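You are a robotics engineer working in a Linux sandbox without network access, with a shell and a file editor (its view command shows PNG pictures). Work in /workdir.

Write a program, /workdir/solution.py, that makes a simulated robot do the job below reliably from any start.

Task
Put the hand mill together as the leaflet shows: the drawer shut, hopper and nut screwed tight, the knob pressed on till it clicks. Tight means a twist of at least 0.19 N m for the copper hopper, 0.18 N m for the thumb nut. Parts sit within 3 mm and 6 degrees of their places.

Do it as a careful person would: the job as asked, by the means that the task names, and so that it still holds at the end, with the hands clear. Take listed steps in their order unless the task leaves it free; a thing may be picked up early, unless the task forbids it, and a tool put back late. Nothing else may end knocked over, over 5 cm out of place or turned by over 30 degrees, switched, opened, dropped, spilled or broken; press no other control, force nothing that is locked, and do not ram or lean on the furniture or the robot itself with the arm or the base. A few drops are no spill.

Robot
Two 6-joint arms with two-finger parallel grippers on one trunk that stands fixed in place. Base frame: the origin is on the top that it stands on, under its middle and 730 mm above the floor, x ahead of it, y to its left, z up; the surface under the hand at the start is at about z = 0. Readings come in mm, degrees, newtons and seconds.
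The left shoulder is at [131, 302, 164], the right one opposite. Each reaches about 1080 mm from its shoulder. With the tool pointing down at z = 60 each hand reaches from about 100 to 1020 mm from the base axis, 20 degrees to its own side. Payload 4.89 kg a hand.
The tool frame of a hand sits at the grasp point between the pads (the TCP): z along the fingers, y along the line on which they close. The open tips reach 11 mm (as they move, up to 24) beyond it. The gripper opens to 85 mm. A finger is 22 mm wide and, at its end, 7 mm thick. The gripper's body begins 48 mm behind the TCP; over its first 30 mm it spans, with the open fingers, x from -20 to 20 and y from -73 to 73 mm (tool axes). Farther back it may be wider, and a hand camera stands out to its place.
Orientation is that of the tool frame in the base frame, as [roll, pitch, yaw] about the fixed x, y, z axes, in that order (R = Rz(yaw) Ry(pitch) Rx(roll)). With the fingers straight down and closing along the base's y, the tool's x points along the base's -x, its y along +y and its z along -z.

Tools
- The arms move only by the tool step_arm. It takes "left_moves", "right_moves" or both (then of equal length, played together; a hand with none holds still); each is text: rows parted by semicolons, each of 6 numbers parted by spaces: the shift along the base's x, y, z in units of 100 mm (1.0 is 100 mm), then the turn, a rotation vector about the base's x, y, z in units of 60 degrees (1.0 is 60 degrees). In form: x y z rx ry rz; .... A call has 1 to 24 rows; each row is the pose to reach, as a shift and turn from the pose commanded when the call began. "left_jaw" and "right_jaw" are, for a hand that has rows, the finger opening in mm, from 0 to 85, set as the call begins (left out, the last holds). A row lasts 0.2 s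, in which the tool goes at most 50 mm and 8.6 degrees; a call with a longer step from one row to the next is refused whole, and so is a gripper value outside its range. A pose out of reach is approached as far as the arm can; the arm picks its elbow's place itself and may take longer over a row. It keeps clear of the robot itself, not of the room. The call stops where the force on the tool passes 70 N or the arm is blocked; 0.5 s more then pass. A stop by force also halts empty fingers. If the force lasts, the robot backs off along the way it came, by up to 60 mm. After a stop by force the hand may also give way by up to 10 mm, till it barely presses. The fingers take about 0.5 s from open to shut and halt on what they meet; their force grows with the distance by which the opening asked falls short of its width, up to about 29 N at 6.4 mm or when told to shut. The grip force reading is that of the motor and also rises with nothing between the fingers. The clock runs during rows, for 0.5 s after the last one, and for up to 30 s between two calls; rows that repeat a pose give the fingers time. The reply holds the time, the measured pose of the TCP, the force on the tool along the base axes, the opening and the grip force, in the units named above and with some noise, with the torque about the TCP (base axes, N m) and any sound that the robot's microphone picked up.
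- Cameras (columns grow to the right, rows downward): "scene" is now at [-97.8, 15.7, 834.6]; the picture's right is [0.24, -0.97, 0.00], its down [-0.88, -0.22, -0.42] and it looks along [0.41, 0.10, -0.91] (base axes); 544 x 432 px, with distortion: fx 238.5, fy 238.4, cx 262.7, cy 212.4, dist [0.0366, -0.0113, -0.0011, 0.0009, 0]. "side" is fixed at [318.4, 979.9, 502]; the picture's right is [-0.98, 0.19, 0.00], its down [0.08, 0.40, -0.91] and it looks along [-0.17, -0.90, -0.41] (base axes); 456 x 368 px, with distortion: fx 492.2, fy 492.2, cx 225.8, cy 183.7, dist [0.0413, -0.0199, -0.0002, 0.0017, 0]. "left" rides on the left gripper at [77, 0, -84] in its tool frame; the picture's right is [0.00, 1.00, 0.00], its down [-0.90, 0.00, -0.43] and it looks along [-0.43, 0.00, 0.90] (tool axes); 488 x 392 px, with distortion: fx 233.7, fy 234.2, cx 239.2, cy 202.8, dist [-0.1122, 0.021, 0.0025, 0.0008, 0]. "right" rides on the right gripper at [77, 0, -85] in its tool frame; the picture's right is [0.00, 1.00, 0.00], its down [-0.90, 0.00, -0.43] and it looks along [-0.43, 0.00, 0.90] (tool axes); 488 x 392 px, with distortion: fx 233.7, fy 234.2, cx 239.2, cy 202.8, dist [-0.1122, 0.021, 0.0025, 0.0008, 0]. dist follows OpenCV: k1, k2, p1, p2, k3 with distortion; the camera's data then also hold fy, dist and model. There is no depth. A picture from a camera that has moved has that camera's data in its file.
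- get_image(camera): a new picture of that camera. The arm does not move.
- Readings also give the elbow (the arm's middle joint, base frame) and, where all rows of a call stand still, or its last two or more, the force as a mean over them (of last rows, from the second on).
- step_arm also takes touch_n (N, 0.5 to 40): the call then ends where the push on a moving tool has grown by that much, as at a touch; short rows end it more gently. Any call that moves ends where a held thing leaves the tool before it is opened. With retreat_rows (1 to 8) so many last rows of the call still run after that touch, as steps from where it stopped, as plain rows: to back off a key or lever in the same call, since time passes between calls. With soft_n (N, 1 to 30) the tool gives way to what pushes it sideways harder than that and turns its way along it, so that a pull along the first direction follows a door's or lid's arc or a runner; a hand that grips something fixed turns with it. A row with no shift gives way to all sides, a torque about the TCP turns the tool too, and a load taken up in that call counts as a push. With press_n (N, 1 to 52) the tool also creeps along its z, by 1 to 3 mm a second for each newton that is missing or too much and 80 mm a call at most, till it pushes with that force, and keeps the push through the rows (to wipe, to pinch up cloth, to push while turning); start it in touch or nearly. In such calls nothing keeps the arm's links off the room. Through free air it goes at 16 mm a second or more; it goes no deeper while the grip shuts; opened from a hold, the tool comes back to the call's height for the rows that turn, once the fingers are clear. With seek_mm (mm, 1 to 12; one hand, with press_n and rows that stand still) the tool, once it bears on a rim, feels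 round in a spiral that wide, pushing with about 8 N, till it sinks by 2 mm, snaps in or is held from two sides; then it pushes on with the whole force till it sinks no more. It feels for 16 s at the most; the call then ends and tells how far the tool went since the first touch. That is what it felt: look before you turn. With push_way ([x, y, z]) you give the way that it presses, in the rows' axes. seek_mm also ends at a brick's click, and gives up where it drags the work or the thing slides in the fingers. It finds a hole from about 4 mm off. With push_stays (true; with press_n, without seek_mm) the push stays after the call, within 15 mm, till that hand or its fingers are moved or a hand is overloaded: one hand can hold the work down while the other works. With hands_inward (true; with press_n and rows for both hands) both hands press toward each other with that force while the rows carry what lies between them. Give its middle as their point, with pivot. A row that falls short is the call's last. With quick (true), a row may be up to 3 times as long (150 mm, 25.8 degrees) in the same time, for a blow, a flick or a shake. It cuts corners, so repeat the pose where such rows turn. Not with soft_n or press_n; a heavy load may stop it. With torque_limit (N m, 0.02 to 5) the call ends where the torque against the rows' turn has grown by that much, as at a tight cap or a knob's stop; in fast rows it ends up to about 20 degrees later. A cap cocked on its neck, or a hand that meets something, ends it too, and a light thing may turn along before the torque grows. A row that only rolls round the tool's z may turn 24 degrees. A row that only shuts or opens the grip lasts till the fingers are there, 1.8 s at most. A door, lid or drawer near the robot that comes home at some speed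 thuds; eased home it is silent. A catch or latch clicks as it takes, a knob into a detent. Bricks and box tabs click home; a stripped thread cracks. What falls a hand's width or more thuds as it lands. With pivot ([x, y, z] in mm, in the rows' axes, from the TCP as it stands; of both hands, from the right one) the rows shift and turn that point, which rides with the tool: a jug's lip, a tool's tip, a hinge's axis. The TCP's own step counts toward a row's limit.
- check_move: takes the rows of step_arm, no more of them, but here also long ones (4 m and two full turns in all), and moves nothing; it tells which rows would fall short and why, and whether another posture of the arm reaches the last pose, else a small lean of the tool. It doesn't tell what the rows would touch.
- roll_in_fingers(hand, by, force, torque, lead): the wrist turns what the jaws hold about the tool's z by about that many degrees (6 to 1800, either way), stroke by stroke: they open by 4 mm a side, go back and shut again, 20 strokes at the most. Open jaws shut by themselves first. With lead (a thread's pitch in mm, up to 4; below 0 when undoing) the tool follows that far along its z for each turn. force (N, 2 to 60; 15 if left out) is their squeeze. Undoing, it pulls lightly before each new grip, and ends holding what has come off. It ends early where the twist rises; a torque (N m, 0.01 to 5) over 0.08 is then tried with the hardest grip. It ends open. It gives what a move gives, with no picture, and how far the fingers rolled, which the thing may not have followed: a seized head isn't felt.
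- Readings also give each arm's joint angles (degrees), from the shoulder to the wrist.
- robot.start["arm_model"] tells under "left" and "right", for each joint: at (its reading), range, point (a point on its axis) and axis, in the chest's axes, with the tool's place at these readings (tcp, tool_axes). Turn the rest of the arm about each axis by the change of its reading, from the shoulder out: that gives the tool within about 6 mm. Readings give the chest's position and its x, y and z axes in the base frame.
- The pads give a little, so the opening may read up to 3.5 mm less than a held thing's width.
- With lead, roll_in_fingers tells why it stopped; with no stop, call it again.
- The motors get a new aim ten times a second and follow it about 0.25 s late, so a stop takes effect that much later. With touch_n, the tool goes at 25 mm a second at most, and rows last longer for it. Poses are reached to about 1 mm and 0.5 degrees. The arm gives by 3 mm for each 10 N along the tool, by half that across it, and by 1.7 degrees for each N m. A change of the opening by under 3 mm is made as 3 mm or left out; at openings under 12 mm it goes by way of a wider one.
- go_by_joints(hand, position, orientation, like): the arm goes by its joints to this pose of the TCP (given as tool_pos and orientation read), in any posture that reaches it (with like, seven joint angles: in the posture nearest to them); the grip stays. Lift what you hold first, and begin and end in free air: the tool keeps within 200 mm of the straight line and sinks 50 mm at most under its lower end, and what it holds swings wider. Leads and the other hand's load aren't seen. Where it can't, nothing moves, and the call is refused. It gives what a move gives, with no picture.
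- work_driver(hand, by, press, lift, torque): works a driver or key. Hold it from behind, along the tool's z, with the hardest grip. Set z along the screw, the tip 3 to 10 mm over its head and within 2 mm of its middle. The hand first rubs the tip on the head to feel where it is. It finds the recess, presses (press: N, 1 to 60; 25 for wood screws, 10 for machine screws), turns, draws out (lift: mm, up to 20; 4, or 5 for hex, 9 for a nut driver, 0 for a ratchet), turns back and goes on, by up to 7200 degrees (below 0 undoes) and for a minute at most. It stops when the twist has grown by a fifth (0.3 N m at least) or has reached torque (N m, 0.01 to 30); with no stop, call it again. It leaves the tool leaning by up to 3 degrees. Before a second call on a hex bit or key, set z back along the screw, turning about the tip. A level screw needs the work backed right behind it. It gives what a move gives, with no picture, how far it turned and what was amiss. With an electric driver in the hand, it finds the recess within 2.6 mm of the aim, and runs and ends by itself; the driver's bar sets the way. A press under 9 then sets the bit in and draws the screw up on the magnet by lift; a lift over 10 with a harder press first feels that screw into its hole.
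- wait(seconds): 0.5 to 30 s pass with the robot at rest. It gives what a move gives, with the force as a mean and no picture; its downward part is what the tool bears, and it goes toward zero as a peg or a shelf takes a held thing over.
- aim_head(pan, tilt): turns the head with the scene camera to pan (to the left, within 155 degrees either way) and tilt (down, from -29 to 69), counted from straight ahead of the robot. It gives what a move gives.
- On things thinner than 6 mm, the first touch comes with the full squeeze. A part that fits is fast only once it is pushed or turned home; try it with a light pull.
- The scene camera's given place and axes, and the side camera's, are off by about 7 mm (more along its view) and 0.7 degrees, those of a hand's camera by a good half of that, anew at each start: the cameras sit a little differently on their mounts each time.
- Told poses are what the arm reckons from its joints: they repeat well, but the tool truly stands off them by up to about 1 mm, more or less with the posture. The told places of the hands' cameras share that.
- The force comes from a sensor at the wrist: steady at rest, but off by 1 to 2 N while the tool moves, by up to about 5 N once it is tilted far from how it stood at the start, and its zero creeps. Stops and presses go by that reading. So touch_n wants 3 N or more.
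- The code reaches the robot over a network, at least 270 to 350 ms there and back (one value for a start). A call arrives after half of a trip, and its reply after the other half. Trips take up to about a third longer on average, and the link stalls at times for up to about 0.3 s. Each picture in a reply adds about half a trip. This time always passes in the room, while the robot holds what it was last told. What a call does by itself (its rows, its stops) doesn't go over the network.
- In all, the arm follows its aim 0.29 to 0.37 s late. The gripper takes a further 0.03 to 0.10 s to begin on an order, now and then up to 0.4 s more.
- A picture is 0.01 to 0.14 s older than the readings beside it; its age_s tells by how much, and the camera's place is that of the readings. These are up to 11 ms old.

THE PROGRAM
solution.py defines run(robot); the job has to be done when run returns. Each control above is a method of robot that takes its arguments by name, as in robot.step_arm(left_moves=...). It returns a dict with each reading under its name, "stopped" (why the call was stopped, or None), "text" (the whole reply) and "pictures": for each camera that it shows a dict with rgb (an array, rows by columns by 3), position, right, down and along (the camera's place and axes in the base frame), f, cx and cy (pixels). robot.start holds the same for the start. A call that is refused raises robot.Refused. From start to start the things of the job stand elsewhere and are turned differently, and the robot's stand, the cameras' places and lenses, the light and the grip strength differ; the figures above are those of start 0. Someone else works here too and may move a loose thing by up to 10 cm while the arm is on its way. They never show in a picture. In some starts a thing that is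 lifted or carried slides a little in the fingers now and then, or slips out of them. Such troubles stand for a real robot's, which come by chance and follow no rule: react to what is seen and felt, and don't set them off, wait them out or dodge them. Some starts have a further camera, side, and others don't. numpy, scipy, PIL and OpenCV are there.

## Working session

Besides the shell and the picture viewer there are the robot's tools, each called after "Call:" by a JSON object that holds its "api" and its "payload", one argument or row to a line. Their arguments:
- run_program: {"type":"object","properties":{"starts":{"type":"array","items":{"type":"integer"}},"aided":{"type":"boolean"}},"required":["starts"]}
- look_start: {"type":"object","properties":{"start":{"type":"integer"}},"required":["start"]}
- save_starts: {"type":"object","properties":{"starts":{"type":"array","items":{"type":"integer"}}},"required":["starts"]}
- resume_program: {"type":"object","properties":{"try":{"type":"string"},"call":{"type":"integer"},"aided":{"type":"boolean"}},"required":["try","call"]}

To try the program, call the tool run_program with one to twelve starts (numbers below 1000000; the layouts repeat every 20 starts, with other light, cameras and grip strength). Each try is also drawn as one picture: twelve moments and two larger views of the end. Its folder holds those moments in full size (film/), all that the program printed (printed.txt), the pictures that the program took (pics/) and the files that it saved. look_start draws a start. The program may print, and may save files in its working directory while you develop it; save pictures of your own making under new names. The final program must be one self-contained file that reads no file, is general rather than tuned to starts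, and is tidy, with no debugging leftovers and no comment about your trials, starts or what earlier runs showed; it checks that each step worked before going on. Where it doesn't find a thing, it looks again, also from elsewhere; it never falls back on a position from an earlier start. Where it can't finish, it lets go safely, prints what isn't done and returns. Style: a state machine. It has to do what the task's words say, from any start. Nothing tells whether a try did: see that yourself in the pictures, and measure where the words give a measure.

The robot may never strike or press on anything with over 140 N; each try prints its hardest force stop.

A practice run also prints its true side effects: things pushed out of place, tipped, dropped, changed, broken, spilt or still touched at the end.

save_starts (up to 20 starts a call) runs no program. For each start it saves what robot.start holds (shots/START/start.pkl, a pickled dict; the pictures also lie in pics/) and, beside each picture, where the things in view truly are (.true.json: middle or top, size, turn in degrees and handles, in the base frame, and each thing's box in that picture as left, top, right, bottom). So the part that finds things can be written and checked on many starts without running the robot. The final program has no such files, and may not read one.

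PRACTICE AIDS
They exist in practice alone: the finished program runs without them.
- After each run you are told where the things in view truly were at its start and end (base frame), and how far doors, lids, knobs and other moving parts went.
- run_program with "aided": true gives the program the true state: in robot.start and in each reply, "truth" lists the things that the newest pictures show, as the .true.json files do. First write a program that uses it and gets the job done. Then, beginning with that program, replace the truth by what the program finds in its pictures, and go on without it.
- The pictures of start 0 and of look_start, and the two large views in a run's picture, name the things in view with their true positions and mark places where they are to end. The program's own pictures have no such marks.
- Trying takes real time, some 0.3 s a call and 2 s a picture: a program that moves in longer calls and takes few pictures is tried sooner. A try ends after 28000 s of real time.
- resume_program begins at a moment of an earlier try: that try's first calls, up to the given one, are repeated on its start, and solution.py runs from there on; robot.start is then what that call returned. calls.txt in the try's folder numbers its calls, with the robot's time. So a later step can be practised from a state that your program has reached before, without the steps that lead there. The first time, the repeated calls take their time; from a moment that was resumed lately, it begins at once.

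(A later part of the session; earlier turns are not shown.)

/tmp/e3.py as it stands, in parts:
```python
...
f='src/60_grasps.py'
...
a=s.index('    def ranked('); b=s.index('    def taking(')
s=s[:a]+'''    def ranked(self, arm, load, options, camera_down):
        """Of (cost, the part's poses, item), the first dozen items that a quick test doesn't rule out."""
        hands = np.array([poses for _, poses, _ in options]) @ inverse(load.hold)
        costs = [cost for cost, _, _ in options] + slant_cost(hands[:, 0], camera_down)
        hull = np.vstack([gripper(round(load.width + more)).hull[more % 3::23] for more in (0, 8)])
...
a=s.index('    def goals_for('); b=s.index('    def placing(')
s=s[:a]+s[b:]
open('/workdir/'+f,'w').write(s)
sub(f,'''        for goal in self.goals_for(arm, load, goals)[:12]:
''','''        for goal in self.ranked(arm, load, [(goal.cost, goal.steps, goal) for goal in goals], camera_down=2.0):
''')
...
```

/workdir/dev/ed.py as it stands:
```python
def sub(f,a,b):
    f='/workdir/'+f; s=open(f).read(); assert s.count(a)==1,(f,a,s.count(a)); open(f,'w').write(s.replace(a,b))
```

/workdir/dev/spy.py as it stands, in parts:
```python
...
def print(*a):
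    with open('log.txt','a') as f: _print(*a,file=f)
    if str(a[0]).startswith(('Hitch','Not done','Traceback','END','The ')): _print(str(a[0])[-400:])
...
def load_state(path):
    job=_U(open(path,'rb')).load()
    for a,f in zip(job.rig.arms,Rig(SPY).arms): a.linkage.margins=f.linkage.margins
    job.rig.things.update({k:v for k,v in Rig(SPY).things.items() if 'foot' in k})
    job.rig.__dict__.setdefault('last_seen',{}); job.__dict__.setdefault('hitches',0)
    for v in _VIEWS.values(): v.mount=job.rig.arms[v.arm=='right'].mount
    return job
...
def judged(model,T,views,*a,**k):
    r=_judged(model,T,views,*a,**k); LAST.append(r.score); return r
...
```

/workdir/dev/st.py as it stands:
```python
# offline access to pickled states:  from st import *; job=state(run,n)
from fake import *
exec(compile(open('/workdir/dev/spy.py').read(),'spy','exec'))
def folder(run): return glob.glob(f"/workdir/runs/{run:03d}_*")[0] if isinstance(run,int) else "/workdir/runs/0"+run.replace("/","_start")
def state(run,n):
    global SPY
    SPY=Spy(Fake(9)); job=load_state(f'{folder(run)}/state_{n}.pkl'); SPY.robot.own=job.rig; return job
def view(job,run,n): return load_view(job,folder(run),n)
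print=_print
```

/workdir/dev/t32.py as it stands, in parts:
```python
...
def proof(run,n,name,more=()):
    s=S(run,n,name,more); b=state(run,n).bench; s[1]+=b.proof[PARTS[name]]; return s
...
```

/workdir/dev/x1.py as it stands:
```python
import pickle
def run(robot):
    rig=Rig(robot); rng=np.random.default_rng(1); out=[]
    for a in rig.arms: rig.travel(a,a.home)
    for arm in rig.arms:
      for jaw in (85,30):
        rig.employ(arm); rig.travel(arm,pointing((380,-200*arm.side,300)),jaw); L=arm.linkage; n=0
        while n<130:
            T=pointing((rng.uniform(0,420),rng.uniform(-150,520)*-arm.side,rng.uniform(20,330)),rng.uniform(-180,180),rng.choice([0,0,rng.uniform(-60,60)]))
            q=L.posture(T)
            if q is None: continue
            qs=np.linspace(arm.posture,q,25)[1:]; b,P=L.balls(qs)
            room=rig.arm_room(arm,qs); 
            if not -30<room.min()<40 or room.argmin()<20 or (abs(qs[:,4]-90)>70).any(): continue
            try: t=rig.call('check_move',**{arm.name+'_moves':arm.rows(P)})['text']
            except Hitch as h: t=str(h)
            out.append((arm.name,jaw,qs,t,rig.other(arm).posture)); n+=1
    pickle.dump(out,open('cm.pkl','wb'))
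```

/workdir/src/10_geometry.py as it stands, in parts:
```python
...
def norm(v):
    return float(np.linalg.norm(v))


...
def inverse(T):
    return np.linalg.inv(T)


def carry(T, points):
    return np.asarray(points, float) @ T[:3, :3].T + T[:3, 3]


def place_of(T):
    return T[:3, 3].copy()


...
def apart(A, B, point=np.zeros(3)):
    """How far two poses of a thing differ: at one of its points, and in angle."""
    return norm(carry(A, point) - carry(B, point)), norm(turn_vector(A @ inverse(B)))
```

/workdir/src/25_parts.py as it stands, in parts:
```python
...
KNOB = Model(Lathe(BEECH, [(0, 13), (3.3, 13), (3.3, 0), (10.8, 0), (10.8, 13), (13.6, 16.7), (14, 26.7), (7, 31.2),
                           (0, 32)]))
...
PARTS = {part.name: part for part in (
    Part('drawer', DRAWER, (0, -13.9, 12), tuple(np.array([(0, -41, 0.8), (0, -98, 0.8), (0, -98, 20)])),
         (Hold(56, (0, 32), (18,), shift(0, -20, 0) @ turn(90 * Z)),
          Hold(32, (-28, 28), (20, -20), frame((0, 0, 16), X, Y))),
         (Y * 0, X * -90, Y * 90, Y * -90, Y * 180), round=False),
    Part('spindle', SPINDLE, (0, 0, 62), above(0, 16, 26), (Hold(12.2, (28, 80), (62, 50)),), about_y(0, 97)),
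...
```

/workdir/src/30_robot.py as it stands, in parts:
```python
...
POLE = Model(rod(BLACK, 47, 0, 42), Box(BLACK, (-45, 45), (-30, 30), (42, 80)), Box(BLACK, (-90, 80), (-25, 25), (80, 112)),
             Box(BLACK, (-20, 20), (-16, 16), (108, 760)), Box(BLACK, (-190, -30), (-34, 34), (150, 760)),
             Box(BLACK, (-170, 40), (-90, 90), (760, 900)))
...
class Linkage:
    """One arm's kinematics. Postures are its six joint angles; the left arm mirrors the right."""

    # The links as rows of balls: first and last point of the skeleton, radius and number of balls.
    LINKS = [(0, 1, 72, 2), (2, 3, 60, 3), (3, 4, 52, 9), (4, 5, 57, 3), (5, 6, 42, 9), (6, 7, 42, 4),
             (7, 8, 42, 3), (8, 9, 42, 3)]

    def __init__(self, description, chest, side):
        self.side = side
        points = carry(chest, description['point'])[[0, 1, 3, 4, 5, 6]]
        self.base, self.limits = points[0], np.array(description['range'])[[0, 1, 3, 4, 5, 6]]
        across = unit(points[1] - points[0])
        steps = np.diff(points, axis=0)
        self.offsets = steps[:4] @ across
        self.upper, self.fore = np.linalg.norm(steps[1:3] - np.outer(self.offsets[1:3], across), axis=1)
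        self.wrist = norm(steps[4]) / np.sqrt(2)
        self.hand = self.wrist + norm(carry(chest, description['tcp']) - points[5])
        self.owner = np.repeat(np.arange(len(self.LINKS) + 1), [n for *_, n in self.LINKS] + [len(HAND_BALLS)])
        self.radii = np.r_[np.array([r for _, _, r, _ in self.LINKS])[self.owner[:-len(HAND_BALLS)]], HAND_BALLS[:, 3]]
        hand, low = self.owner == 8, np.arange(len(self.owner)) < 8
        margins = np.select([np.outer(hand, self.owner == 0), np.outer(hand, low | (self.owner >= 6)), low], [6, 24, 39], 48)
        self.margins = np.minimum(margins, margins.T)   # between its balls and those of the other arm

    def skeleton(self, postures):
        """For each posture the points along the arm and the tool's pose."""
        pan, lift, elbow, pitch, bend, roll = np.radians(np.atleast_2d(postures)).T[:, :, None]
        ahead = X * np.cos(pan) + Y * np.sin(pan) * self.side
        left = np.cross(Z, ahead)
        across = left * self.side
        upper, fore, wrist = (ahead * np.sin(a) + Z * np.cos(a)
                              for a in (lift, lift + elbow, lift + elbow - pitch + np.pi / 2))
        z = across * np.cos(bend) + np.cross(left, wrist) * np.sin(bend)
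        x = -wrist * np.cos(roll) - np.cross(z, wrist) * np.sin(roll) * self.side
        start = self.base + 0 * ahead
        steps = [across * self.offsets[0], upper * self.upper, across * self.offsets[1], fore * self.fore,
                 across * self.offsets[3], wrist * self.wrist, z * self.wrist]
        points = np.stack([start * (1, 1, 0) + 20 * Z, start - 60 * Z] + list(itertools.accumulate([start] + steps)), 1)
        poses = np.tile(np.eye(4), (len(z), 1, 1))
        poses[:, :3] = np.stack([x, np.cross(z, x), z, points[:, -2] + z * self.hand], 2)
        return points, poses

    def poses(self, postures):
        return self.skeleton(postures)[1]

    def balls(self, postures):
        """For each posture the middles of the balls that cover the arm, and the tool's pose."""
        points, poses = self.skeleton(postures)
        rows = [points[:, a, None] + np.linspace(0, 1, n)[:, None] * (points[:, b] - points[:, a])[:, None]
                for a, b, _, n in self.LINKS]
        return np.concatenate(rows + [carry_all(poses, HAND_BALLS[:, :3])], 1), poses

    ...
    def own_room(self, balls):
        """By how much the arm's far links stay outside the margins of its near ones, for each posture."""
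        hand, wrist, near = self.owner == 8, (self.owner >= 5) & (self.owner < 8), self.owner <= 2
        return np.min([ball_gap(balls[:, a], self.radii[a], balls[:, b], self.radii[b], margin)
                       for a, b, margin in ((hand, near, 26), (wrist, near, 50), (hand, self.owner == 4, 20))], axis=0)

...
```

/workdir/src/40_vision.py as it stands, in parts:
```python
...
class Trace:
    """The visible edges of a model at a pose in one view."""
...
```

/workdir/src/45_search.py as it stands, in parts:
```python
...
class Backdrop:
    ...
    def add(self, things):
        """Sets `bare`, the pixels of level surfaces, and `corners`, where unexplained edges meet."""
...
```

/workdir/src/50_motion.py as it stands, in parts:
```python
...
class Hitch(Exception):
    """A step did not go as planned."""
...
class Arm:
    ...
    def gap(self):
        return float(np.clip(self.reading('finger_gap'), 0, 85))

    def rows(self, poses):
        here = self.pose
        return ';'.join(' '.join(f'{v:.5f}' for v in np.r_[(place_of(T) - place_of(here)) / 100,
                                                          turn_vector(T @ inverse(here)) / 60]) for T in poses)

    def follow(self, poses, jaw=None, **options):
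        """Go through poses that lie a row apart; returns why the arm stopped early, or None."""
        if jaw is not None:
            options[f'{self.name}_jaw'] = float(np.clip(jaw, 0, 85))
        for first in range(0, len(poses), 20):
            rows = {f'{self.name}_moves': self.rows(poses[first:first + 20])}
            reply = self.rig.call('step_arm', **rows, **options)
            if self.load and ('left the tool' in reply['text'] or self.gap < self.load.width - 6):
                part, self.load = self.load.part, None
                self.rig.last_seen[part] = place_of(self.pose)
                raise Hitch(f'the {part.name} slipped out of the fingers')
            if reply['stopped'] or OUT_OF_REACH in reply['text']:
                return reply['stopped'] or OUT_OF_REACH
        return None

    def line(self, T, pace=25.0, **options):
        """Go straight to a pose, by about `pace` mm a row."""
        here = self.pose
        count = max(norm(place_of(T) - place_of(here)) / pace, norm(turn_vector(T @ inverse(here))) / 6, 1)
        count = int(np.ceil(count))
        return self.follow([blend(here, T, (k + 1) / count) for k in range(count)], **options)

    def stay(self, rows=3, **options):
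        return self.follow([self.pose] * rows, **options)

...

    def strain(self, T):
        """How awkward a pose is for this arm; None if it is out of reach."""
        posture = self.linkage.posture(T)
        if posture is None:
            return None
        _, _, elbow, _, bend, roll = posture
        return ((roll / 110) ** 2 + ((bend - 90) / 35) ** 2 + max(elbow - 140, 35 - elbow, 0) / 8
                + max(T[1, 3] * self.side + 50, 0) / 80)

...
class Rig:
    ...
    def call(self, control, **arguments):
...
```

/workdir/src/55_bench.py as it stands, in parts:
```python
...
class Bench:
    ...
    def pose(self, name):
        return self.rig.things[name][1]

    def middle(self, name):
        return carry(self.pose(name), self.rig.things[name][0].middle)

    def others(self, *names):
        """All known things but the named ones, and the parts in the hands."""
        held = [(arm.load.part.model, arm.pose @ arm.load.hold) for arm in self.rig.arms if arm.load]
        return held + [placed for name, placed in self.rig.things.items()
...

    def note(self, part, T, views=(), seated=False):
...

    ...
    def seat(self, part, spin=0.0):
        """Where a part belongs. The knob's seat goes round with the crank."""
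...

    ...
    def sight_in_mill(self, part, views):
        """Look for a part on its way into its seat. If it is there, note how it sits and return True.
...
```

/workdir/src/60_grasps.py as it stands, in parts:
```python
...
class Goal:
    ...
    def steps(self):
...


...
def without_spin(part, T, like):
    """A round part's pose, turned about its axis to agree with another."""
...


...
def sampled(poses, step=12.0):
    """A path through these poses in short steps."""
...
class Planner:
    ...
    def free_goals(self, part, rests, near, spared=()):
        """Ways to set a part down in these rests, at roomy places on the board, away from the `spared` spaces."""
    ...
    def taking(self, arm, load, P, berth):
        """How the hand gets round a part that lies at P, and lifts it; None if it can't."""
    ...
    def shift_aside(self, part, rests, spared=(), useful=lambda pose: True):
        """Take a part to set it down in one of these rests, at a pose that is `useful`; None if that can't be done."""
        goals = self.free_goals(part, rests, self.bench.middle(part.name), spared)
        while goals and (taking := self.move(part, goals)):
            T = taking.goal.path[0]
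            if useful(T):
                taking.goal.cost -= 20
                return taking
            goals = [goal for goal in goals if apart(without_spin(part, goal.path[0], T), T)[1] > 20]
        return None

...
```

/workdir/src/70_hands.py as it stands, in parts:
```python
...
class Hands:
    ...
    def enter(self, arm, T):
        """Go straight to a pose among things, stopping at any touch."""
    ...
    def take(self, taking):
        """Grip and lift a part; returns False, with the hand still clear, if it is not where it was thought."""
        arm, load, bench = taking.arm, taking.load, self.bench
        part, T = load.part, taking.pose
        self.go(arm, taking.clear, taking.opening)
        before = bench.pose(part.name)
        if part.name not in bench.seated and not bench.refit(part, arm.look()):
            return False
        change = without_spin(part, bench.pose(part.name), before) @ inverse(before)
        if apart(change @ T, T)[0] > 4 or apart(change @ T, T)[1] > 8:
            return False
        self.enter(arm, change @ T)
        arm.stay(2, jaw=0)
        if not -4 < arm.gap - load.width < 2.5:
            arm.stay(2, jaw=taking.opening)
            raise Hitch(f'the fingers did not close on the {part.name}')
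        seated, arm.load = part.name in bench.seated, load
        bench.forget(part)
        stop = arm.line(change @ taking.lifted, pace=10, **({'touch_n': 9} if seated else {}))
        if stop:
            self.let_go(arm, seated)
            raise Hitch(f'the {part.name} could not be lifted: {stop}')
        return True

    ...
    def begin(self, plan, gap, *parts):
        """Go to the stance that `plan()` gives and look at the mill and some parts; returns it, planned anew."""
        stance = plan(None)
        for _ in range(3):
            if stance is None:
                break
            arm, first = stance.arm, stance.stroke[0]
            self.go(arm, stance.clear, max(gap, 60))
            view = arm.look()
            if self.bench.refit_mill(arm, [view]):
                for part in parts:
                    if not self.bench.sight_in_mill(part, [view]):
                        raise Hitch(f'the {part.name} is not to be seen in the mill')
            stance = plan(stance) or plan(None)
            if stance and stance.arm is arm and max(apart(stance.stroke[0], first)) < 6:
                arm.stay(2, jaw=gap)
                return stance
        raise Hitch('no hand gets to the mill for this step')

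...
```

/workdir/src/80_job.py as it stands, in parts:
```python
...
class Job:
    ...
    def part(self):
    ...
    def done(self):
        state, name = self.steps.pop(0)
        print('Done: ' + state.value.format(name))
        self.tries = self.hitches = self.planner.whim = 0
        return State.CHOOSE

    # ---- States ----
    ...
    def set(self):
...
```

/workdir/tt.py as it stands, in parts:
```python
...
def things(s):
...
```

View /workdir/runs/047_start34/film/07_668s.png

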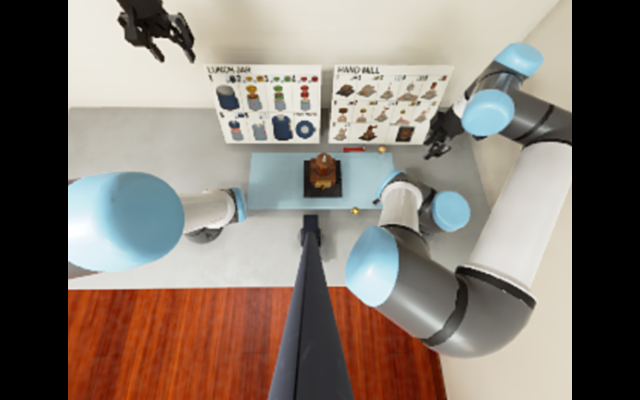

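```bash
cd /workdir; grep -n "brush" runs/047_start34/log.txt | cut -c1-200 | head -12;  grep -n "brush" runs/047_start14/log.txt | cut -c1-200 | head -5; cd dev; export OMP_NUM_THREADS=1 OPENBLAS_NUM_THREADS=1
cat > t49.py <<'E'
from why import *
job=state('47/34',261); rig=job.rig; a=rig.arms[1]
B,_=a.linkage.balls(a.posture); B=B[0]; L=a.linkage
for n,(m,T) in rig.things.items():
    g=m.gap(carry(inverse(T),B))-L.radii
    k=np.where(L.owner<=3,g,999).argmin(); print(n,np.round(place_of(T)),'gap %.0f'%g[k],'owner',L.owner[k],np.round(B[k]))
print(rig.readings['text'][:600])
E
python3 t49.py
```

```text
6:    search {'drawer': 0.75, 'crank': 0.49, 'hopper': 0.67, 'brush': 0.69, 'lid': 0.79, 'ring': 0.8, 'knob': 0.53, 'collar': 0.56, 'nut': 0.48, 'spindle': 0.53}
10:    #44 note brush [190.2, -317.9, 49.4] err [0.2, 0.1, -1.6] tilt 0/0 sc 
289:[TAKE brush] #524 t 1318 cpu 94
290:    plan ('brush', 'right', 'lean', 20, 'open', 35.8, '')
291:    #526 refit brush False sc 0.01
293:[FIND brush] #526 t 1324 cpu 97
294:    search {'brush': 0.66}
295:    #534 note brush [163.0, -284.8, 20.0] err [-0.0, -0.8, 0.0] tilt 88/88 sc 0.66 0.66 0.66
296:[TAKE brush] #534 t 1343 cpu 99
297:    plan ('brush', 'right', 'lean', 38, 'open', 35.8, '')
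298:    #542 note brush [163.3, -284.7, 20.1] err [0.3, -0.7, 0.1] tilt 88/88 sc 0.43 0.71 0.71
299:[TAKE brush] #542 t 1367 cpu 102
6:    search {'drawer': 0.74, 'crank': 0.53, 'hopper': 0.71, 'brush': 0.72, 'lid': 0.77, 'ring': 0.76, 'knob': 0.6, 'collar': 0.52, 'nut': 0.45, 'spindle': 0.59}
10:    #45 note brush [190.6, -318.1, 49.4] err [0.6, -0.1, -1.6] tilt 0/0 sc 
313:[TAKE brush] #572 t 1500 cpu 104
314:    plan ('brush', 'right', 'lean', 20, 'open', 35.8, '')
315:    #574 refit brush True err [0.6, -0.1, -1.6] tilt 0/0 sc 0.50
pole [0. 0. 0.] gap 81 owner 3 [ -43. -172.  521.]
left foot [ 60. 420.   0.] gap 581 owner 2 [  49. -241.  342.]
right foot [  60. -420.    0.] gap -92 owner 0 [  60. -420.   20.]
board [249. -50.  -0.] gap 13 owner 0 [  60. -420.   20.]
stand [265. -51.  12.] gap 169 owner 1 [ 142. -309.  164.]
leaflet -1 [ 425. -293.   -0.] gap 263 owner 1 [ 142. -309.  164.]
leaflet 1 [428. 169.  -0.] gap 363 owner 1 [ 142. -309.  164.]
crank [ 394. -159.    0.] gap 239 owner 1 [ 142. -309.  164.]
brush [ 190. -318.   12.] gap 27 owner 1 [ 142. -309.  164.]
knob [ 379. -310.   12.] gap 196 owner 1 [ 142. -309.  164.]
nut [ 116. -180.    9.] gap 126 owner 1 [ 142. -309.  164.]
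drawer [250. -51.  24.] gap 200 owner 1 [ 142. -309.  164.]
spindle [265. -51.  76.] gap 220 owner 1 [ 142. -309.  164.]
ring [265. -51.  81.] gap 210 owner 1 [ 142. -309.  164.]
hopper [265. -51.  80.] gap 199 owner 1 [ 142. -309.  164.]
lid [265. -51. 134.] gap 198 owner 1 [ 142. -309.  164.]
unseen collar [ 268. -362.   10.] gap 127 owner 0 [  60. -420.   20.]
time_s: 650.0
left_tool_pos: [419.9, 350.1, 420.0]
left_orientation: [-179.8, 0.0, 179.7]
left_force: [0.0, -0.3, 0.2]
left_wrist_torque: [0.04, 0.0, -0.01]
left_finger_gap: 72.5
left_grip_force: 0.0
left_joint angles: [-10.5, -19.0, 0.0, 94.8, 75.7, 89.9, -10.8]
left_elbow: [-75.0, 388.1, 566.0]
right_tool_pos: [274.2, -382.6, 69.7]
right_orientation: [169.7, 10.6, -103.0]
right_force: [-1.1, 0.0, 0.3]
right_wrist_torque: [0.0, -0.13, 0.0]
right_finger_gap: 53.6
right_grip_force: 0.1
right_joint angles: [-36.4, -32.8, 0.0, 152.5, 106.0, 84.5, -115.1]
right_elbow: [-121.0, -278.0, 520.9]
right
```

View /workdir/runs/047_start34/pics/262_right.png

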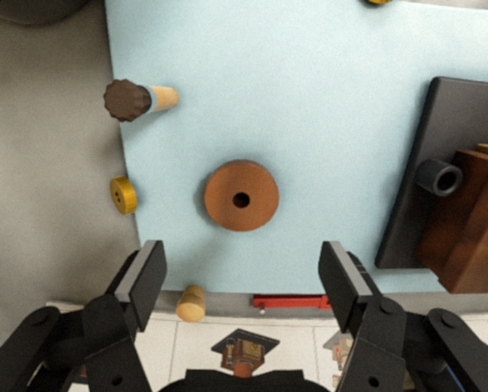

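```bash
cd /workdir; grep -ln "check_move" dev/* | head; grep -h "check_move" dev/*.py | head -5 | cut -c1-260; cd dev; export OMP_NUM_THREADS=1 OPENBLAS_NUM_THREADS=1
cat > t50.py <<'E'
from why import *
import cv2
job=state('47/39',549); rig,b=job.rig,job.bench
ims=[]
for n in (551,561):
    v=view(job,'47/39',n); im=v.picture['rgb'].copy()
    tr=Trace(v,KNOB,b.pose('knob'),b.others('knob'))
    print(n,len(tr.points),judged(KNOB,b.pose('knob'),[v],b.others('knob')).score)
    ims.append(im)
cv2.imwrite('/tmp/a.png',np.hstack(ims)[:,:,::-1])
job=state('47/13',314); rig=job.rig; a,o=rig.arms; L=a.linkage
B=L.balls(a.posture)[0][0]; O=o.linkage.balls(o.posture)[0][0]
G=np.linalg.norm(B[:,None]-O[None],axis=2)-L.radii[:,None]-L.radii[None]
R=G-L.margins
for k in np.argsort(R,axis=None)[:6]:
    i,j=np.unravel_index(k,R.shape); print(i,L.owner[i],j,L.owner[j],'gap %.0f margin %.0f'%(G[i,j],L.margins[i,j]),B[i].round(),O[j].round())
print('own',L.own_room(B[None]), 'pole',(POLE.gap(B)-L.radii).min(),(POLE.gap(B)-L.radii).argmin(), a.posture)
E
python3 t50.py; grep -n "#31[24] step" ../runs/047_start13/log.txt | cut -c1-600
```

```text
dev/base.py
dev/x1.py
dev/x2.py
    o=b.r.check_move(**{h+'_moves':rows_to(b,h,poses)}); return o
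            try: t=rig.call('check_move',**{arm.name+'_moves':arm.rows(P)})['text']
        t=rig.call('check_move',left_moves=arm.rows(P))['text']
551 79 0.11689127296370558
561 79 0.56313429293034
173:      #312 step_arm left {} at [166.2, -370.5, 37.4] F [-1.5, -0.4, -1.3]: None | left hand out of reach, approached as far as the arm can: row 2 (row 2: the arm would meet the robot's body; short by 7.0 mm and 0.0 degrees)
175:      #314 step_arm left {} at [166.3, -370.4, 37.4] F [-1.1, -0.2, -0.9]: stopped in row 1 (left hand): the arm was blocked (arm near the robot' | Traceback (most recent call last):
  File "/workdir/dev/t50.py", line 11, in <module>
    job=state('47/13',314); rig=job.rig; a,o=rig.arms; L=a.linkage
  File "/workdir/dev/st.py", line 7, in state
    SPY=Spy(Fake(9)); job=load_state(f'{folder(run)}/state_{n}.pkl'); SPY.robot.own=job.rig; return job
                          ~~~~~~~~~~^^^^^^^^^^^^^^^^^^^^^^^^^^^^^^^^
  File "spy", line 63, in load_state
FileNotFoundError: [Errno 2] No such file or directory: '/workdir/runs/047_start13/state_314.pkl'
```

View /tmp/a.png

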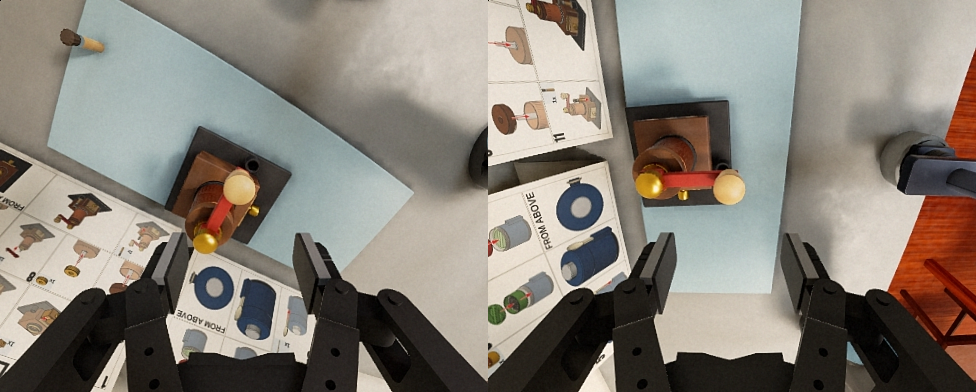

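```bash
cd /workdir; cat src/40_vision.py src/15_stuff.py
```

```text
# ======================================================================================
# Vision: models are laid over pictures and moved until their edges meet the pictures'.
# ======================================================================================

class View:
    """A picture from a hand's camera.

    `mount` is a correction of the camera's place on the hand that all its pictures share; `screens`
    are the (model, pose) pairs that stood in its sight when it was taken.
    """

    def __init__(self, picture, hand, mount, screens):
        self.raw = np.array(picture['rgb'], np.uint8)
        self.height, self.width = self.raw.shape[:2]
        self.focal = np.array([picture['f'], picture.get('fy', picture['f'])])
        self.centre = np.array([picture['cx'], picture['cy']])
        self.lens = np.array(picture.get('dist', np.zeros(5)), float)
        self.hand, self.mount, self.screens = hand, mount, screens

    @functools.lru_cache(20)
    def blurred(self, width):
        return cv2.GaussianBlur(np.float32(self.raw), (0, 0), np.hypot(0.5, 0.4 * width))

    @property
    def rgb(self):
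        return self.blurred(0)

    @property
    def pose(self):
        return self.hand @ CAMERA @ self.mount

    @property
    def eye(self):
        return place_of(self.pose)

    def pixels(self, local):
        """Pixels of points given in the camera's own frame."""
        k1, k2, p1, p2, k3 = self.lens
        depth = np.maximum(local[..., 2], 1e-3)
        x, y = np.clip(local[..., 0] / depth, -2, 2), np.clip(local[..., 1] / depth, -2, 2)
        r2 = x * x + y * y
        scale = 1 + r2 * (k1 + r2 * (k2 + r2 * k3))
        scale = np.where(r2 > 3.5, 10, scale)
        bent = np.stack([x * scale + 2 * p1 * x * y + p2 * (r2 + 2 * x * x),
                         y * scale + 2 * p2 * x * y + p1 * (r2 + 2 * y * y)], -1)
        return bent * self.focal + self.centre

    def project(self, points):
        return self.pixels(carry(inverse(self.pose), points))

    def rays(self, pixels):
        K = np.array([[self.focal[0], 0, self.centre[0]], [0, self.focal[1], self.centre[1]], [0, 0, 1]])
        flat = cv2.undistortPointsIter(np.float64(pixels).reshape(-1, 1, 2), K, self.lens, None, None, (3, 20, 1e-6))
        return unit(np.insert(flat.reshape(-1, 2), 2, 1, axis=1)) @ self.pose[:3, :3].T

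    def shows(self, pixels, border=2):
        return ((pixels >= border) & (pixels < (self.width - 1 - border, self.height - 1 - border))).all(-1)

    def unblocked(self, points, blockers):
        """Which points the robot and the (model, pose) pairs in `blockers` leave in sight."""
        sight = points - self.eye
        return depths_to(self.screens + list(blockers), self.eye, unit(sight)) > np.linalg.norm(sight, axis=1) - 1


def depths_to(things, eye, rays):
    """How far each ray goes before it meets one of the (model, pose) pairs."""
    depths = np.full(len(rays), np.inf)
    for model, T in things:
        middle = carry(T, model.middle) - eye
        near = np.flatnonzero(middle @ middle - (rays @ middle) ** 2 < model.radius ** 2)
        if len(near):
            depths[near] = np.minimum(depths[near], model.cast(carry(inverse(T), eye), rays[near] @ T[:3, :3])[0])
    return depths


def sample(image, pixels):
    pixels = np.float32(pixels)
    return cv2.remap(image, pixels[..., 0], pixels[..., 1], cv2.INTER_LINEAR, borderMode=cv2.BORDER_REPLICATE)


def warmth_of(rgb):
    return (rgb[..., 0] - rgb[..., 2]) / (rgb[..., 0] + rgb[..., 2] + 16)


def likeness(rgb, stuff):
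    """From 0 to 1: how well colours suit a material."""
    warmth, yellowness = warmth_of(rgb), (rgb[..., 1] - rgb[..., 2]) / (rgb[..., 0] + rgb[..., 2] + 16)
    return np.exp(-0.5 * (((warmth - stuff[..., 0]) / 0.17) ** 2 + ((yellowness - warmth * stuff[..., 2]) / 0.05) ** 2))


def steepness(change):
    """The size of a change of colour, with more weight on hue than on light."""
    return np.sqrt(change.mean(-1) ** 2 + (change[..., 0] - change[..., 2]) ** 2
                   + 4 * (change[..., 1] - change[..., ::2].mean(-1)) ** 2)


class Trace:
    """The visible edges of a model at a pose in one view."""

    def __init__(self, view, model, T, blockers=(), fineness=30):
        self.view = view
        pixel = norm(carry(T, model.middle) - view.eye) / view.focal[0]
        spacing = float(np.sqrt(2) ** np.round(2 * np.log2(max(2.2 * pixel, model.radius / fineness))))
        found = model.contour(carry(inverse(T), view.eye), spacing)
        points = carry(T, found[0])
        keep = view.shows(view.project(points)) & view.unblocked(points, blockers)
        self.points, self.tangents, self.across, self.weight, self.inside, self.outside = (a[keep] for a in found)

    def image(self, T):
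        """Per edge point: its pixel, and the directions along the edge and out of it."""
        view, L = self.view, inverse(self.view.pose) @ T
        pixels = view.pixels(carry(L, self.points))
        along = unit(view.pixels(carry(L, self.points + 0.1 * self.tangents)) - pixels)
        outward = view.pixels(carry(L, self.points + 0.1 * self.across)) - pixels
        normals = along[:, ::-1] * (1, -1)
        return pixels, along, normals * np.where((outward * normals).sum(1) < 0, -1, 1)[:, None]

    def matches(self, T, reach):
        """Per edge point: pixel, outward normal, offset of the picture's edge along it, and its merit."""
        view = self.view
        pixels, along, normals = self.image(T)
        steps = np.arange(-reach - 1.5, reach + 1.6, 0.5)
        lines = pixels[:, None] + steps[:, None] * normals[:, None]
        rgb = sum(sample(view.rgb, lines + side * along[:, None]) for side in (-1, 0, 1)) / 3

        slope = steepness(rgb[:, :-2] - rgb[:, 2:])
        left, middle, right = slope[:, 1:-3], slope[:, 2:-2], slope[:, 3:-1]
        inner, outer, steps = rgb[:, :-6], rgb[:, 6:], steps[3:-3]
        strength = middle / ((inner + outer).mean(2) / 2 + 25)
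        merit = strength / (strength + EDGE_HALF) * ((middle >= left) & (middle > right))
        merit *= self.agreement(inner, outer) * (view.shows(lines[:, :-6], 1) & view.shows(lines[:, 6:], 1))

        rows = np.arange(len(pixels))
        best = (merit * np.exp(-0.5 * (steps / reach) ** 2)).argmax(1)
        a, b, c = left[rows, best], middle[rows, best], right[rows, best]
        offset = steps[best] + 0.5 * np.clip(0.5 * (c - a) / np.maximum(2 * b - a - c, 1e-9), -0.5, 0.5)
        return pixels, normals, offset, merit[rows, best]

    def agreement(self, inner, outer):
        """How well the colours on the two sides of an edge suit the materials expected there."""
        warmer, lighter = (self.inside - self.outside).T[:2, :, None]
        plain = abs(warmer) > 0.05 + 0.4 * np.maximum(self.inside, self.outside)[:, :1]
        by_warmth = (warmth_of(inner) - warmth_of(outer)) * np.sign(warmer) / (0.03 + 0.15 * abs(warmer))
        by_light = np.where((inner - outer).sum(2) * lighter > 0, 1, 0.3)
        return np.where(plain, np.clip(by_warmth, 0.1, 1), np.where(abs(lighter) > 0.27, by_light, 1))


EDGE_HALF = 0.05  # the edge strength that counts as half an edge


def small_move(x):
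    return shift(x[:3]) @ turn(x[3:])


def fit(model, T, views, reaches=(6, 4, 3, 2, 2), stiffness=None, blockers=(), mount=None, marks=None):
    """Move a model until its edges lie on the pictures' edges; returns the pose.

    `stiffness` (6 x 6) holds the pose near T: shifts of the model's middle, then turns, in base
    axes. If the views' `mount` is given, it is refined too, in place; `marks` is then a model of
    something on the hand that shows in all of them.
    """
    start, size = T, 6 if mount is None else 12
    prior = np.eye(size) * 0.02
    prior[:6, :6] = np.eye(6) * 1e-3 if stiffness is None else stiffness
    for reach in reaches:
        traces = [t for t in (Trace(v, model, T, blockers) for v in views) if len(t.points) > 5]
        fixed = [Trace(v, marks, v.hand) for v in views] if marks else []
        for _ in range(2 if traces else 0):
            middle = carry(T, model.middle)
            rows = [edge_rows(t, T, reach, middle) for t in traces] + [edge_rows(t, t.view.hand, reach) for t in fixed]
            J, wanted, trust = map(np.concatenate, zip(*rows))
            J, x = J[:, :size], np.zeros(size)
            off = np.r_[middle - carry(start, model.middle), turn_vector(T @ inverse(start)), x[6:]]
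            for scale in (reach, reach / 2, reach / 4):
                w = trust / (1 + ((wanted - J @ x) / scale) ** 2) ** 2
                x = np.linalg.solve(J.T @ (J * w[:, None]) + prior, J.T @ (w * wanted) - prior @ off)
            T = shift(middle) @ small_move(x[:6]) @ shift(-middle) @ T
            if mount is not None:
                mount[:] = mount @ small_move(x[6:])
    return T


def edge_rows(trace, T, reach, middle=None):
    """Per edge point: how it moves along its normal with each unknown, how far it should, and the trust in that.

    The unknowns are the model's move about its middle, if it has one, and the camera's move.
    """
    view, camera = trace.view, trace.view.pose
    pixels, normals, offset, merit = trace.matches(T, reach)
    points = carry(T, trace.points)
    local = carry(inverse(camera), points)
    slope = np.column_stack([((view.pixels(local + 0.01 * e) - pixels) * normals).sum(1) * 100 for e in (X, Y, Z)])
    pull = slope @ camera[:3, :3].T
    own = np.zeros((len(points), 6)) if middle is None else np.hstack([pull, np.radians(np.cross(points - middle, pull))])
    return np.hstack([own, -slope, -np.radians(np.cross(local, slope))]), offset, merit ** 2 * trace.weight


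def edge_score(model, T, views, blockers=(), credit=None):
    """From 0 to 1: how much of the model's visible edges the pictures show where they should be.

    `credit` gives, for a view, how much an edge counts at each pixel.
    """
    got = total = 0.0
    for view in views:
        trace = Trace(view, model, T, blockers)
        if len(trace.points) > 5:
            pixels, normals, offset, merit = trace.matches(T, 2)
            found = (pixels + normals * offset[:, None])[:, None]
            across, along = (steepness(sample(view.blurred(2), found + step) - sample(view.blurred(2), found - step))[:, 0]
                             for step in (0.7 * normals[:, None], 0.7 * normals[:, None, ::-1] * (1, -1)))
            merit = merit ** 2 / (merit ** 2 + (0.4 * (1 - merit)) ** 2) * (across / np.hypot(across, along + 1e-6)) ** 6
            if credit:
                merit *= sample(credit(view), found)[:, 0]
            got += trace.weight @ (merit * np.exp(-0.5 * (offset / 1.2) ** 2))
            total += trace.weight.sum()
    return got / (total + 5)


def colour_score(model, T, views, blockers=()):
    """From 0 to 1: how much of the model's visible surface shows the colour of its material, or glare on metal."""
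    found = []
    for view in views:
        eye = carry(inverse(T), view.eye)
        across = frame(model.middle, model.middle - eye, X)
        grid = np.linspace(-model.radius, model.radius, 24)
        rays = unit(carry(across, [(x, y, 0) for x in grid for y in grid]) - eye)
        depths, solids = model.cast(eye, rays)
        met = solids >= 0
        points = carry(T, eye + rays[met] * depths[met, None])
        pixels = view.project(points)
        seen = view.shows(pixels) & view.unblocked(points, blockers)
        if seen.any():
            rgb = sample(view.rgb, pixels[None, seen])[0]
            glare = np.interp(rgb[:, 0], (215, 240), (0, 0.6)) * (model.main_stuff in METALS)
            found.append(np.maximum(likeness(rgb, model.stuffs[solids[met][seen]]), glare))
    return float(np.concatenate(found).mean()) if found else 0.0


def hole_score(model, T, views):
    """From 0 to 1: how well the pictures agree that the model's underside has a dark hole and its top has none."""
    votes = [0.5]
    spots = np.array([0 * Z] + [8 * heading(a) for a in range(0, 360, 30)])
    for view, (level, facing) in itertools.product(views, ((0, -1), (model.high[2], 1))):
        points = carry(T, spots + Z * level)
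        if angle_between(T[:3, 2] * facing, view.eye - points[0]) < 50 and view.unblocked(points[:1], ())[0]:
            light = sample(view.rgb, view.project(points)[None])[0, :, 0]
            dark = np.clip((0.85 - light[0] / (np.percentile(light[1:], 25) + 1)) / 0.25, 0, 1)
            votes += [dark if facing < 0 else 1 - dark] * 3
    return float(np.mean(votes))
# Materials, as (warmth, lightness, hue). Warmth is (red - blue) / (red + blue); hue tells where green lies between them.
BRASS, COPPER, RED = (0.64, 0.5, 0.68), (0.57, 0.3, 0.32), (0.54, 0.3, 0.08)
WALNUT, BEECH, BRISTLE = (0.42, 0.3, 0.37), (0.38, 0.5, 0.53), (0.2, 0.12, 0.4)
BLACK, CERAMIC, STEEL = (0.0, 0.08, 0.5), (0.03, 0.8, 0.5), (0.02, 0.45, 0.5)
PAPER, BLUE, BACKDROP = (0.02, 0.85, 0.5), (-0.08, 0.55, 0.3), (0.02, 0.5, 0.5)
METALS = BRASS, COPPER, STEEL
```

```bash
cd /workdir; grep -n -A4 "check_move" dev/x1.py dev/x2.py | cut -c1-220 | head -30; grep -rh "would" runs/0[0-3]*/printed.txt | cut -c1-260 | sort | uniq | head -8; cd dev; sed -i "s/state('47\/13',314)/state('47\/13',315)/" t50.py; ls ../runs/047_start13/state_31*; export OMP_NUM_THREADS=1 OPENBLAS_NUM_THREADS=1; python3 t50.py
```

```text
dev/x1.py:15:            try: t=rig.call('check_move',**{arm.name+'_moves':arm.rows(P)})['text']
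dev/x1.py-16-            except Hitch as h: t=str(h)
dev/x1.py-17-            out.append((arm.name,jaw,qs,t,rig.other(arm).posture)); n+=1
dev/x1.py-18-    pickle.dump(out,open('cm.pkl','wb'))
--
dev/x2.py:15:        t=rig.call('check_move',left_moves=arm.rows(P))['text']
dev/x2.py-16-        m=re.search(r'\(row (\d+): ([^;]*)',t); k=int(m[1])-1 if m else 24
dev/x2.py-17-        mine=next((i for i,p in enumerate(P) if L.posture(p) is None or L.mutual_room(L.balls(L.posture(p))[0],ob,False)[0]<0),24)
dev/x2.py-18-        print(bear,yaw,lean,jaw,'robot',round(R[k-1]) if k else '-','mine',round(R[mine-1]) if mine else '-',m[2][-20:] if m else '')
      #104 step_arm left {} at [252.9, 405.1, 233.1] F [0.7, 0.8, 1.2]: None | left hand out of reach, approached as far as the arm can: row 13 (row 13: the arm would meet the robot's body; short by 10.0 mm and 8.0 degrees)
      #112 step_arm left {} at [250.3, 404.0, 231.8] F [0.9, 0.9, 0.4]: None | left hand out of reach, approached as far as the arm can: row 13 (row 13: the arm would meet the robot's body; short by 8.0 mm and 6.0 degrees)
      #16 step_arm left {} at [252.2, 404.7, 232.8] F [-0.1, 0.6, 0.2]: None | left hand out of reach, approached as far as the arm can: row 13 (row 13: the arm would meet the robot's body; short by 9.0 mm and 8.0 degrees)
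      #24 step_arm left {} at [252.0, 405.6, 232.6] F [0.2, 0.8, 0.0]: None | left hand out of reach, approached as far as the arm can: row 13 (row 13: the arm would meet the robot's body; short by 9.0 mm and 7.0 degrees)
      #32 step_arm left {} at [251.0, 404.3, 232.1] F [0.2, 0.6, -0.1]: None | left hand out of reach, approached as far as the arm can: row 13 (row 13: the arm would meet the robot's body; short by 9.0 mm and 8.0 degrees)
      #40 step_arm left {} at [252.2, 404.7, 232.6] F [0.7, 0.4, -0.3]: None | left hand out of reach, approached as far as the arm can: row 13 (row 13: the arm would meet the robot's body; short by 9.0 mm and 7.0 degrees)
      #48 step_arm left {} at [251.9, 404.9, 232.9] F [0.5, 0.7, -0.3]: None | left hand out of reach, approached as far as the arm can: row 13 (row 13: the arm would meet the robot's body; short by 10.0 mm and 8.0 degrees)
      #56 step_arm left {} at [251.7, 404.9, 232.8] F [0.6, 0.5, 0.2]: None | left hand out of reach, approached as far as the arm can: row 12 (row 12: the arm would meet the robot's body; short by 3.0 mm and 3.0 degrees)
../runs/047_start13/state_315.pkl
551 79 0.11689127296370558
561 79 0.56313429293034
38 8 3 1 gap 27 margin 24 [ 184. -367.  162.] [  72. -352.  164.]
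47 8 0 0 gap 17 margin 6 [ 160. -387.   29.] [  60. -420.   20.]
45 8 0 0 gap 21 margin 6 [ 169. -414.   33.] [  60. -420.   20.]
38 8 4 1 gap 43 margin 24 [ 184. -367.  162.] [  85. -284.  164.]
54 8 0 0 gap 26 margin 6 [ 155. -356.   29.] [  60. -420.   20.]
38 8 2 1 gap 49 margin 24 [ 184. -367.  162.] [  60. -420.  164.]
own [147.3] pole 46.57036852806614 14 [59.7 56.5 58.7 92.5 44.5 59.5]
```

```bash
cd /workdir; f=$(ls runs/*/cm.pkl | head -1); python3 - <<E
import pickle,collections
o=pickle.load(open('$f','rb'))
seen=set()
for x in o:
    k=x[3][:25]+str(len(x[3])//80)
    if k not in seen: seen.add(k); print(repr(x[3][:700])); print()
    if len(seen)>6: break
E
```

```text
'every row is in reach'

"left hand would fall short: row 24 (row 24: the arm would meet the robot's body; short by 12.0 mm and 318.0 degrees; another posture of the arm reaches the last pose)"

"left hand would fall short: row 24 (row 24: the arm would meet the robot's body; short by 7.0 mm and 2.0 degrees; no clear posture reaches the last pose from here; it does with the tool turned by [9.0, 12.0, 3.0] degrees about the base axes)"

'right hand would fall short: row 23, 24 (row 23: the arm would meet the other arm; short by 27.0 mm and 1.0 degrees; no clear posture reaches the last pose from here; it does with the tool turned by [13.0, 7.0, 0.0] degrees about the base axes)'

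"right hand would fall short: row 24 (row 24: the arm would meet the robot's body; short by 9.0 mm and 2.0 degrees; another posture of the arm reaches the last pose)"
```

```bash
cd /workdir/dev; cat > /tmp/e.py <<'E'
from ed import sub
sub('src/30_robot.py','''    LINKS = [(0, 1, 72, 2), (2, 3, 60, 3), (3, 4, 52, 9), (4, 5, 57, 3), (5, 6, 42, 9), (6, 7, 42, 4),
             (7, 8, 42, 3), (8, 9, 42, 3)]
''','''    LINKS = [(0, 1, 72, 2), (2, 3, 60, 3), (10, 4, 52, 10), (4, 5, 57, 3), (5, 6, 42, 9), (6, 7, 42, 4),
             (7, 8, 42, 3), (8, 9, 42, 3)]
    HEEL = 38   # the upper arm begins so far behind the shoulder's axis, at the skeleton's last point
''')
sub('src/30_robot.py','np.arange(len(self.owner)) < 8','np.arange(len(self.owner)) < 9')
sub('src/30_robot.py','[6, 24, 39], 48)','[6, 27, 39], 48)')
sub('src/30_robot.py','''        points = np.stack([start * (1, 1, 0) + 20 * Z, start - 60 * Z] + list(itertools.accumulate([start] + steps)), 1)
''','''        joints = list(itertools.accumulate([start] + steps))
        points = np.stack([start * (1, 1, 0) + 20 * Z, start - 60 * Z, *joints, joints[1] - upper * self.HEEL], 1)
''')
sub('src/30_robot.py','points[:, -2] + z * self.hand','joints[-2] + z * self.hand')
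sub('src/50_motion.py','''    def strain(self, T):''','''    def manages(self, poses):
        """Whether the robot itself reckons that the hand can go through these poses."""
        return 'fall short' not in self.rig.call('check_move', **{f'{self.name}_moves': self.rows(poses)})['text']

    def strain(self, T):''')
sub('src/70_hands.py','''        """Grip and lift a part; returns False, with the hand still clear, if it is not where it was thought."""''',
'''        """Grip and lift a part; returns False, with the hand still clear, if the plan proves not to hold."""''')
sub('src/70_hands.py','''        if apart(change @ T, T)[0] > 4 or apart(change @ T, T)[1] > 8:
            return False
        self.enter(arm, change @ T)
''','''        moved, turned = apart(change @ T, T)
        T, lifted = change @ T, change @ taking.lifted
        if moved > 4 or turned > 8 or not arm.manages(sampled([T, lifted], 25)):
            return False
        self.enter(arm, T)
''')
sub('src/70_hands.py','''        stop = arm.line(change @ taking.lifted, pace=10, **({'touch_n': 9} if seated else {}))
        if stop:
''','''        stop = arm.line(lifted, pace=10, **({'touch_n': 9} if seated else {}))
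        if stop:
            arm.line(T, pace=4, touch_n=4)
''')
sub('src/70_hands.py','''                    if not self.bench.sight_in_mill(part, [view]):
''','''                    seen_all_round = len(self.bench.proof[part]) > 1
                    if not self.bench.sight_in_mill(part, [view]) and not seen_all_round:
''')
sub('src/50_motion.py','''                part, self.load = self.load.part, None
                self.rig.last_seen[part] = place_of(self.pose)
                raise Hitch(f'the {part.name} slipped out of the fingers')
''','''                load, self.load = self.load, None
                self.rig.last_seen[load.part] = place_of(self.pose)
                self.stay(2, jaw=load.width + 8)
                raise Hitch(f'the {load.part.name} slipped out of the fingers')
''')
sub('src/80_job.py','''        print('Done: ' + state.value.format(name))
''','''        print('Done: ' + state.value.format(name))
        if name in Bench.FIRM and self.steps[0][1] != name:   # what comes on top is planned on the seat itself
            self.bench.note(PARTS[name], self.bench.seat(PARTS[name]), seated=True)
''')
sub('src/60_grasps.py','''        """Take a part to set it down in one of these rests, at a pose that is `useful`; None if that can't be done."""
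        goals = self.free_goals(part, rests, self.bench.middle(part.name), spared)
''','''        """Take a part to set it down in one of these rests, at a new pose that is `useful`; None if it can't be done."""
        def new(T):
            moved, turned = apart(without_spin(part, T, now), now, part.model.middle)
            return moved > 30 or turned > 15

        now = self.bench.pose(part.name)
        goals = [goal for goal in self.free_goals(part, rests, place_of(now), spared) if new(goal.path[0])]
''')
sub('dev/spy.py',"a.linkage.margins=f.linkage.margins","a.linkage=f.linkage")
E
python3 - < /tmp/e.py; cat fake.py | head -40; cat dry.py; grep -n "def apart" -A6 ../src/10_geometry.py
```

```text
from load import *
exec(open('/workdir/dev/aid.py').read()); exec(open('/workdir/dev/const9.py').read())
class Fake:
    """kinematic stand-in: jumps to the last row"""
    class Refused(Exception): pass
    def __init__(s,n):
        s.start=pickle.load(open(f'/workdir/shots/{n}/start.pkl','rb'))
        T={}
        for f in glob.glob(f'/workdir/shots/{n}/pics/*.true.json'):
            d=json.load(open(f))
            for t in (d if isinstance(d,list) else d['things']): T[t['name']]=t
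        T.setdefault('blue board',dict(name='blue board',centre=T['hand mill stand']['centre'],yaw=-90))
        s.start['truth']=list(T.values())
        s.own=Rig(s); s.rows=0
    def reply(s): return dict(s.own.readings,stopped=None,text='')
    def step_arm(s,**k):
        for arm in s.own.arms:
            m=k.get(arm.name+'_moves')
            if m:
                s.rows+=m.count(';')+1
                r=np.array(m.split(';')[-1].split(),float); T=turn(r[3:]*60)@arm.pose; T[:3,3]=place_of(arm.pose)+r[:3]*100
                put(arm,T,k.get(arm.name+'_jaw',arm.gap))
        return s.reply()
    def get_image(s,camera): return dict(s.reply(),pictures=s.start['pictures'])
def put(arm,T,gap=85):
    q=arm.linkage.posture(T); r=arm.rig.readings; h=arm.name
    r[h+'_tool_pos']=place_of(T); r[h+'_orientation']=Rotation.from_matrix(T[:3,:3]).as_euler('xyz',degrees=True); r[h+'_joint angles']=np.insert(q,2,0); r[h+'_finger_gap']=gap
from fake import *
SC={}
for f in sorted(glob.glob('/workdir/dev/scenes*.pkl')): SC.update(pickle.load(open(f,'rb')))
def scene(s):
    job=Job(Fake(9)); rig,b=job.rig,job.bench; d=SC[s]
    for a in rig.arms: put(a,a.home)
    rig.things.update(board=(BOARD,d['board']),stand=(STAND,d['stand']))
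    for k,T in enumerate(d['leaflets']): rig.things[f'leaflet {k}']=(EASEL,T)
    x,y,_=place_of(d['board']); rig.bounds[:,1],rig.bounds[1,0]=(y-640,y+690),x+365
    b.map_ground()
    for n,p in PARTS.items(): b.note(p,d[n])
    return job
def lean(T): return round(angle_between(T[:3,2],-Z)*(1 if T[2,0]>0 else -1))
def dry(s):
    job=scene(s); rig,b,pl,h=job.rig,job.bench,job.planner,job.hands; row=[]
    def begin(plan,gap,*parts):
        st=plan(None); row.append('[%s]'%(st and st.arm.name[0])); raise Hitch('x')
    h.begin=begin
    def attempt(f,*a):
        try: f(*a)
        except Hitch: pass
    for n,p in PARTS.items():
        t0=time.time(); fav=pl.direction_to_hold() if n=='crank' else None
        if n=='crank': row.append('dir %s'%(fav and round(wrapped(fav+bearing(b.pose('stand')[:3,0])))))
        for k in range(5):
            tk=pl.next_move(p,fav)
            if tk is None: row.append(n+' FAILED'); b.note(p,b.seat(p),seated=True); break
            q=tk.load.part; b.forget(q)
            goal,clear=pl.placing(tk.arm,tk.load,tk.aside or pl.seat_goals(q,fav))
            b.note(q,goal.path[0] if tk.aside else b.seat(q,goal.spin),seated=not tk.aside)
            row.append('%s%s %s %d>%d'%(q.name[:3],'(aside)' if tk.aside else '',tk.arm.name[0],lean(tk.pose),lean(goal.path[0]@inverse(tk.load.hold))))
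            if not tk.aside: break
        if n=='drawer': b.note(p,b.entry(p)[0],seated=True); attempt(h.push_drawer,8); b.note(p,b.seat(p),seated=True)
        if n=='hopper': attempt(h.screw,p,16,2,.26)
        if n=='nut':
            attempt(h.tighten_nut,.25); attempt(h.turn_crank,0); b.note(PARTS['crank'],b.seat(PARTS['crank']),seated=True)
        if n=='knob': attempt(h.press_knob)
        if time.time()-t0>6: row[-1]+=' t%.0f'%(time.time()-t0)
    print(s,'|'.join(row),flush=True)
if __name__=='__main__':
    t0=time.time(); print({n:[len(grips(p,h)) for h in p.holds] for n,p in PARTS.items()},'t%.0f'%(time.time()-t0))
    for s in sys.argv[1:] or SC: dry(s)
96:def apart(A, B, point=np.zeros(3)):
97-    """How far two poses of a thing differ: at one of its points, and in angle."""
98-    return norm(carry(A, point) - carry(B, point)), norm(turn_vector(A @ inverse(B)))
```

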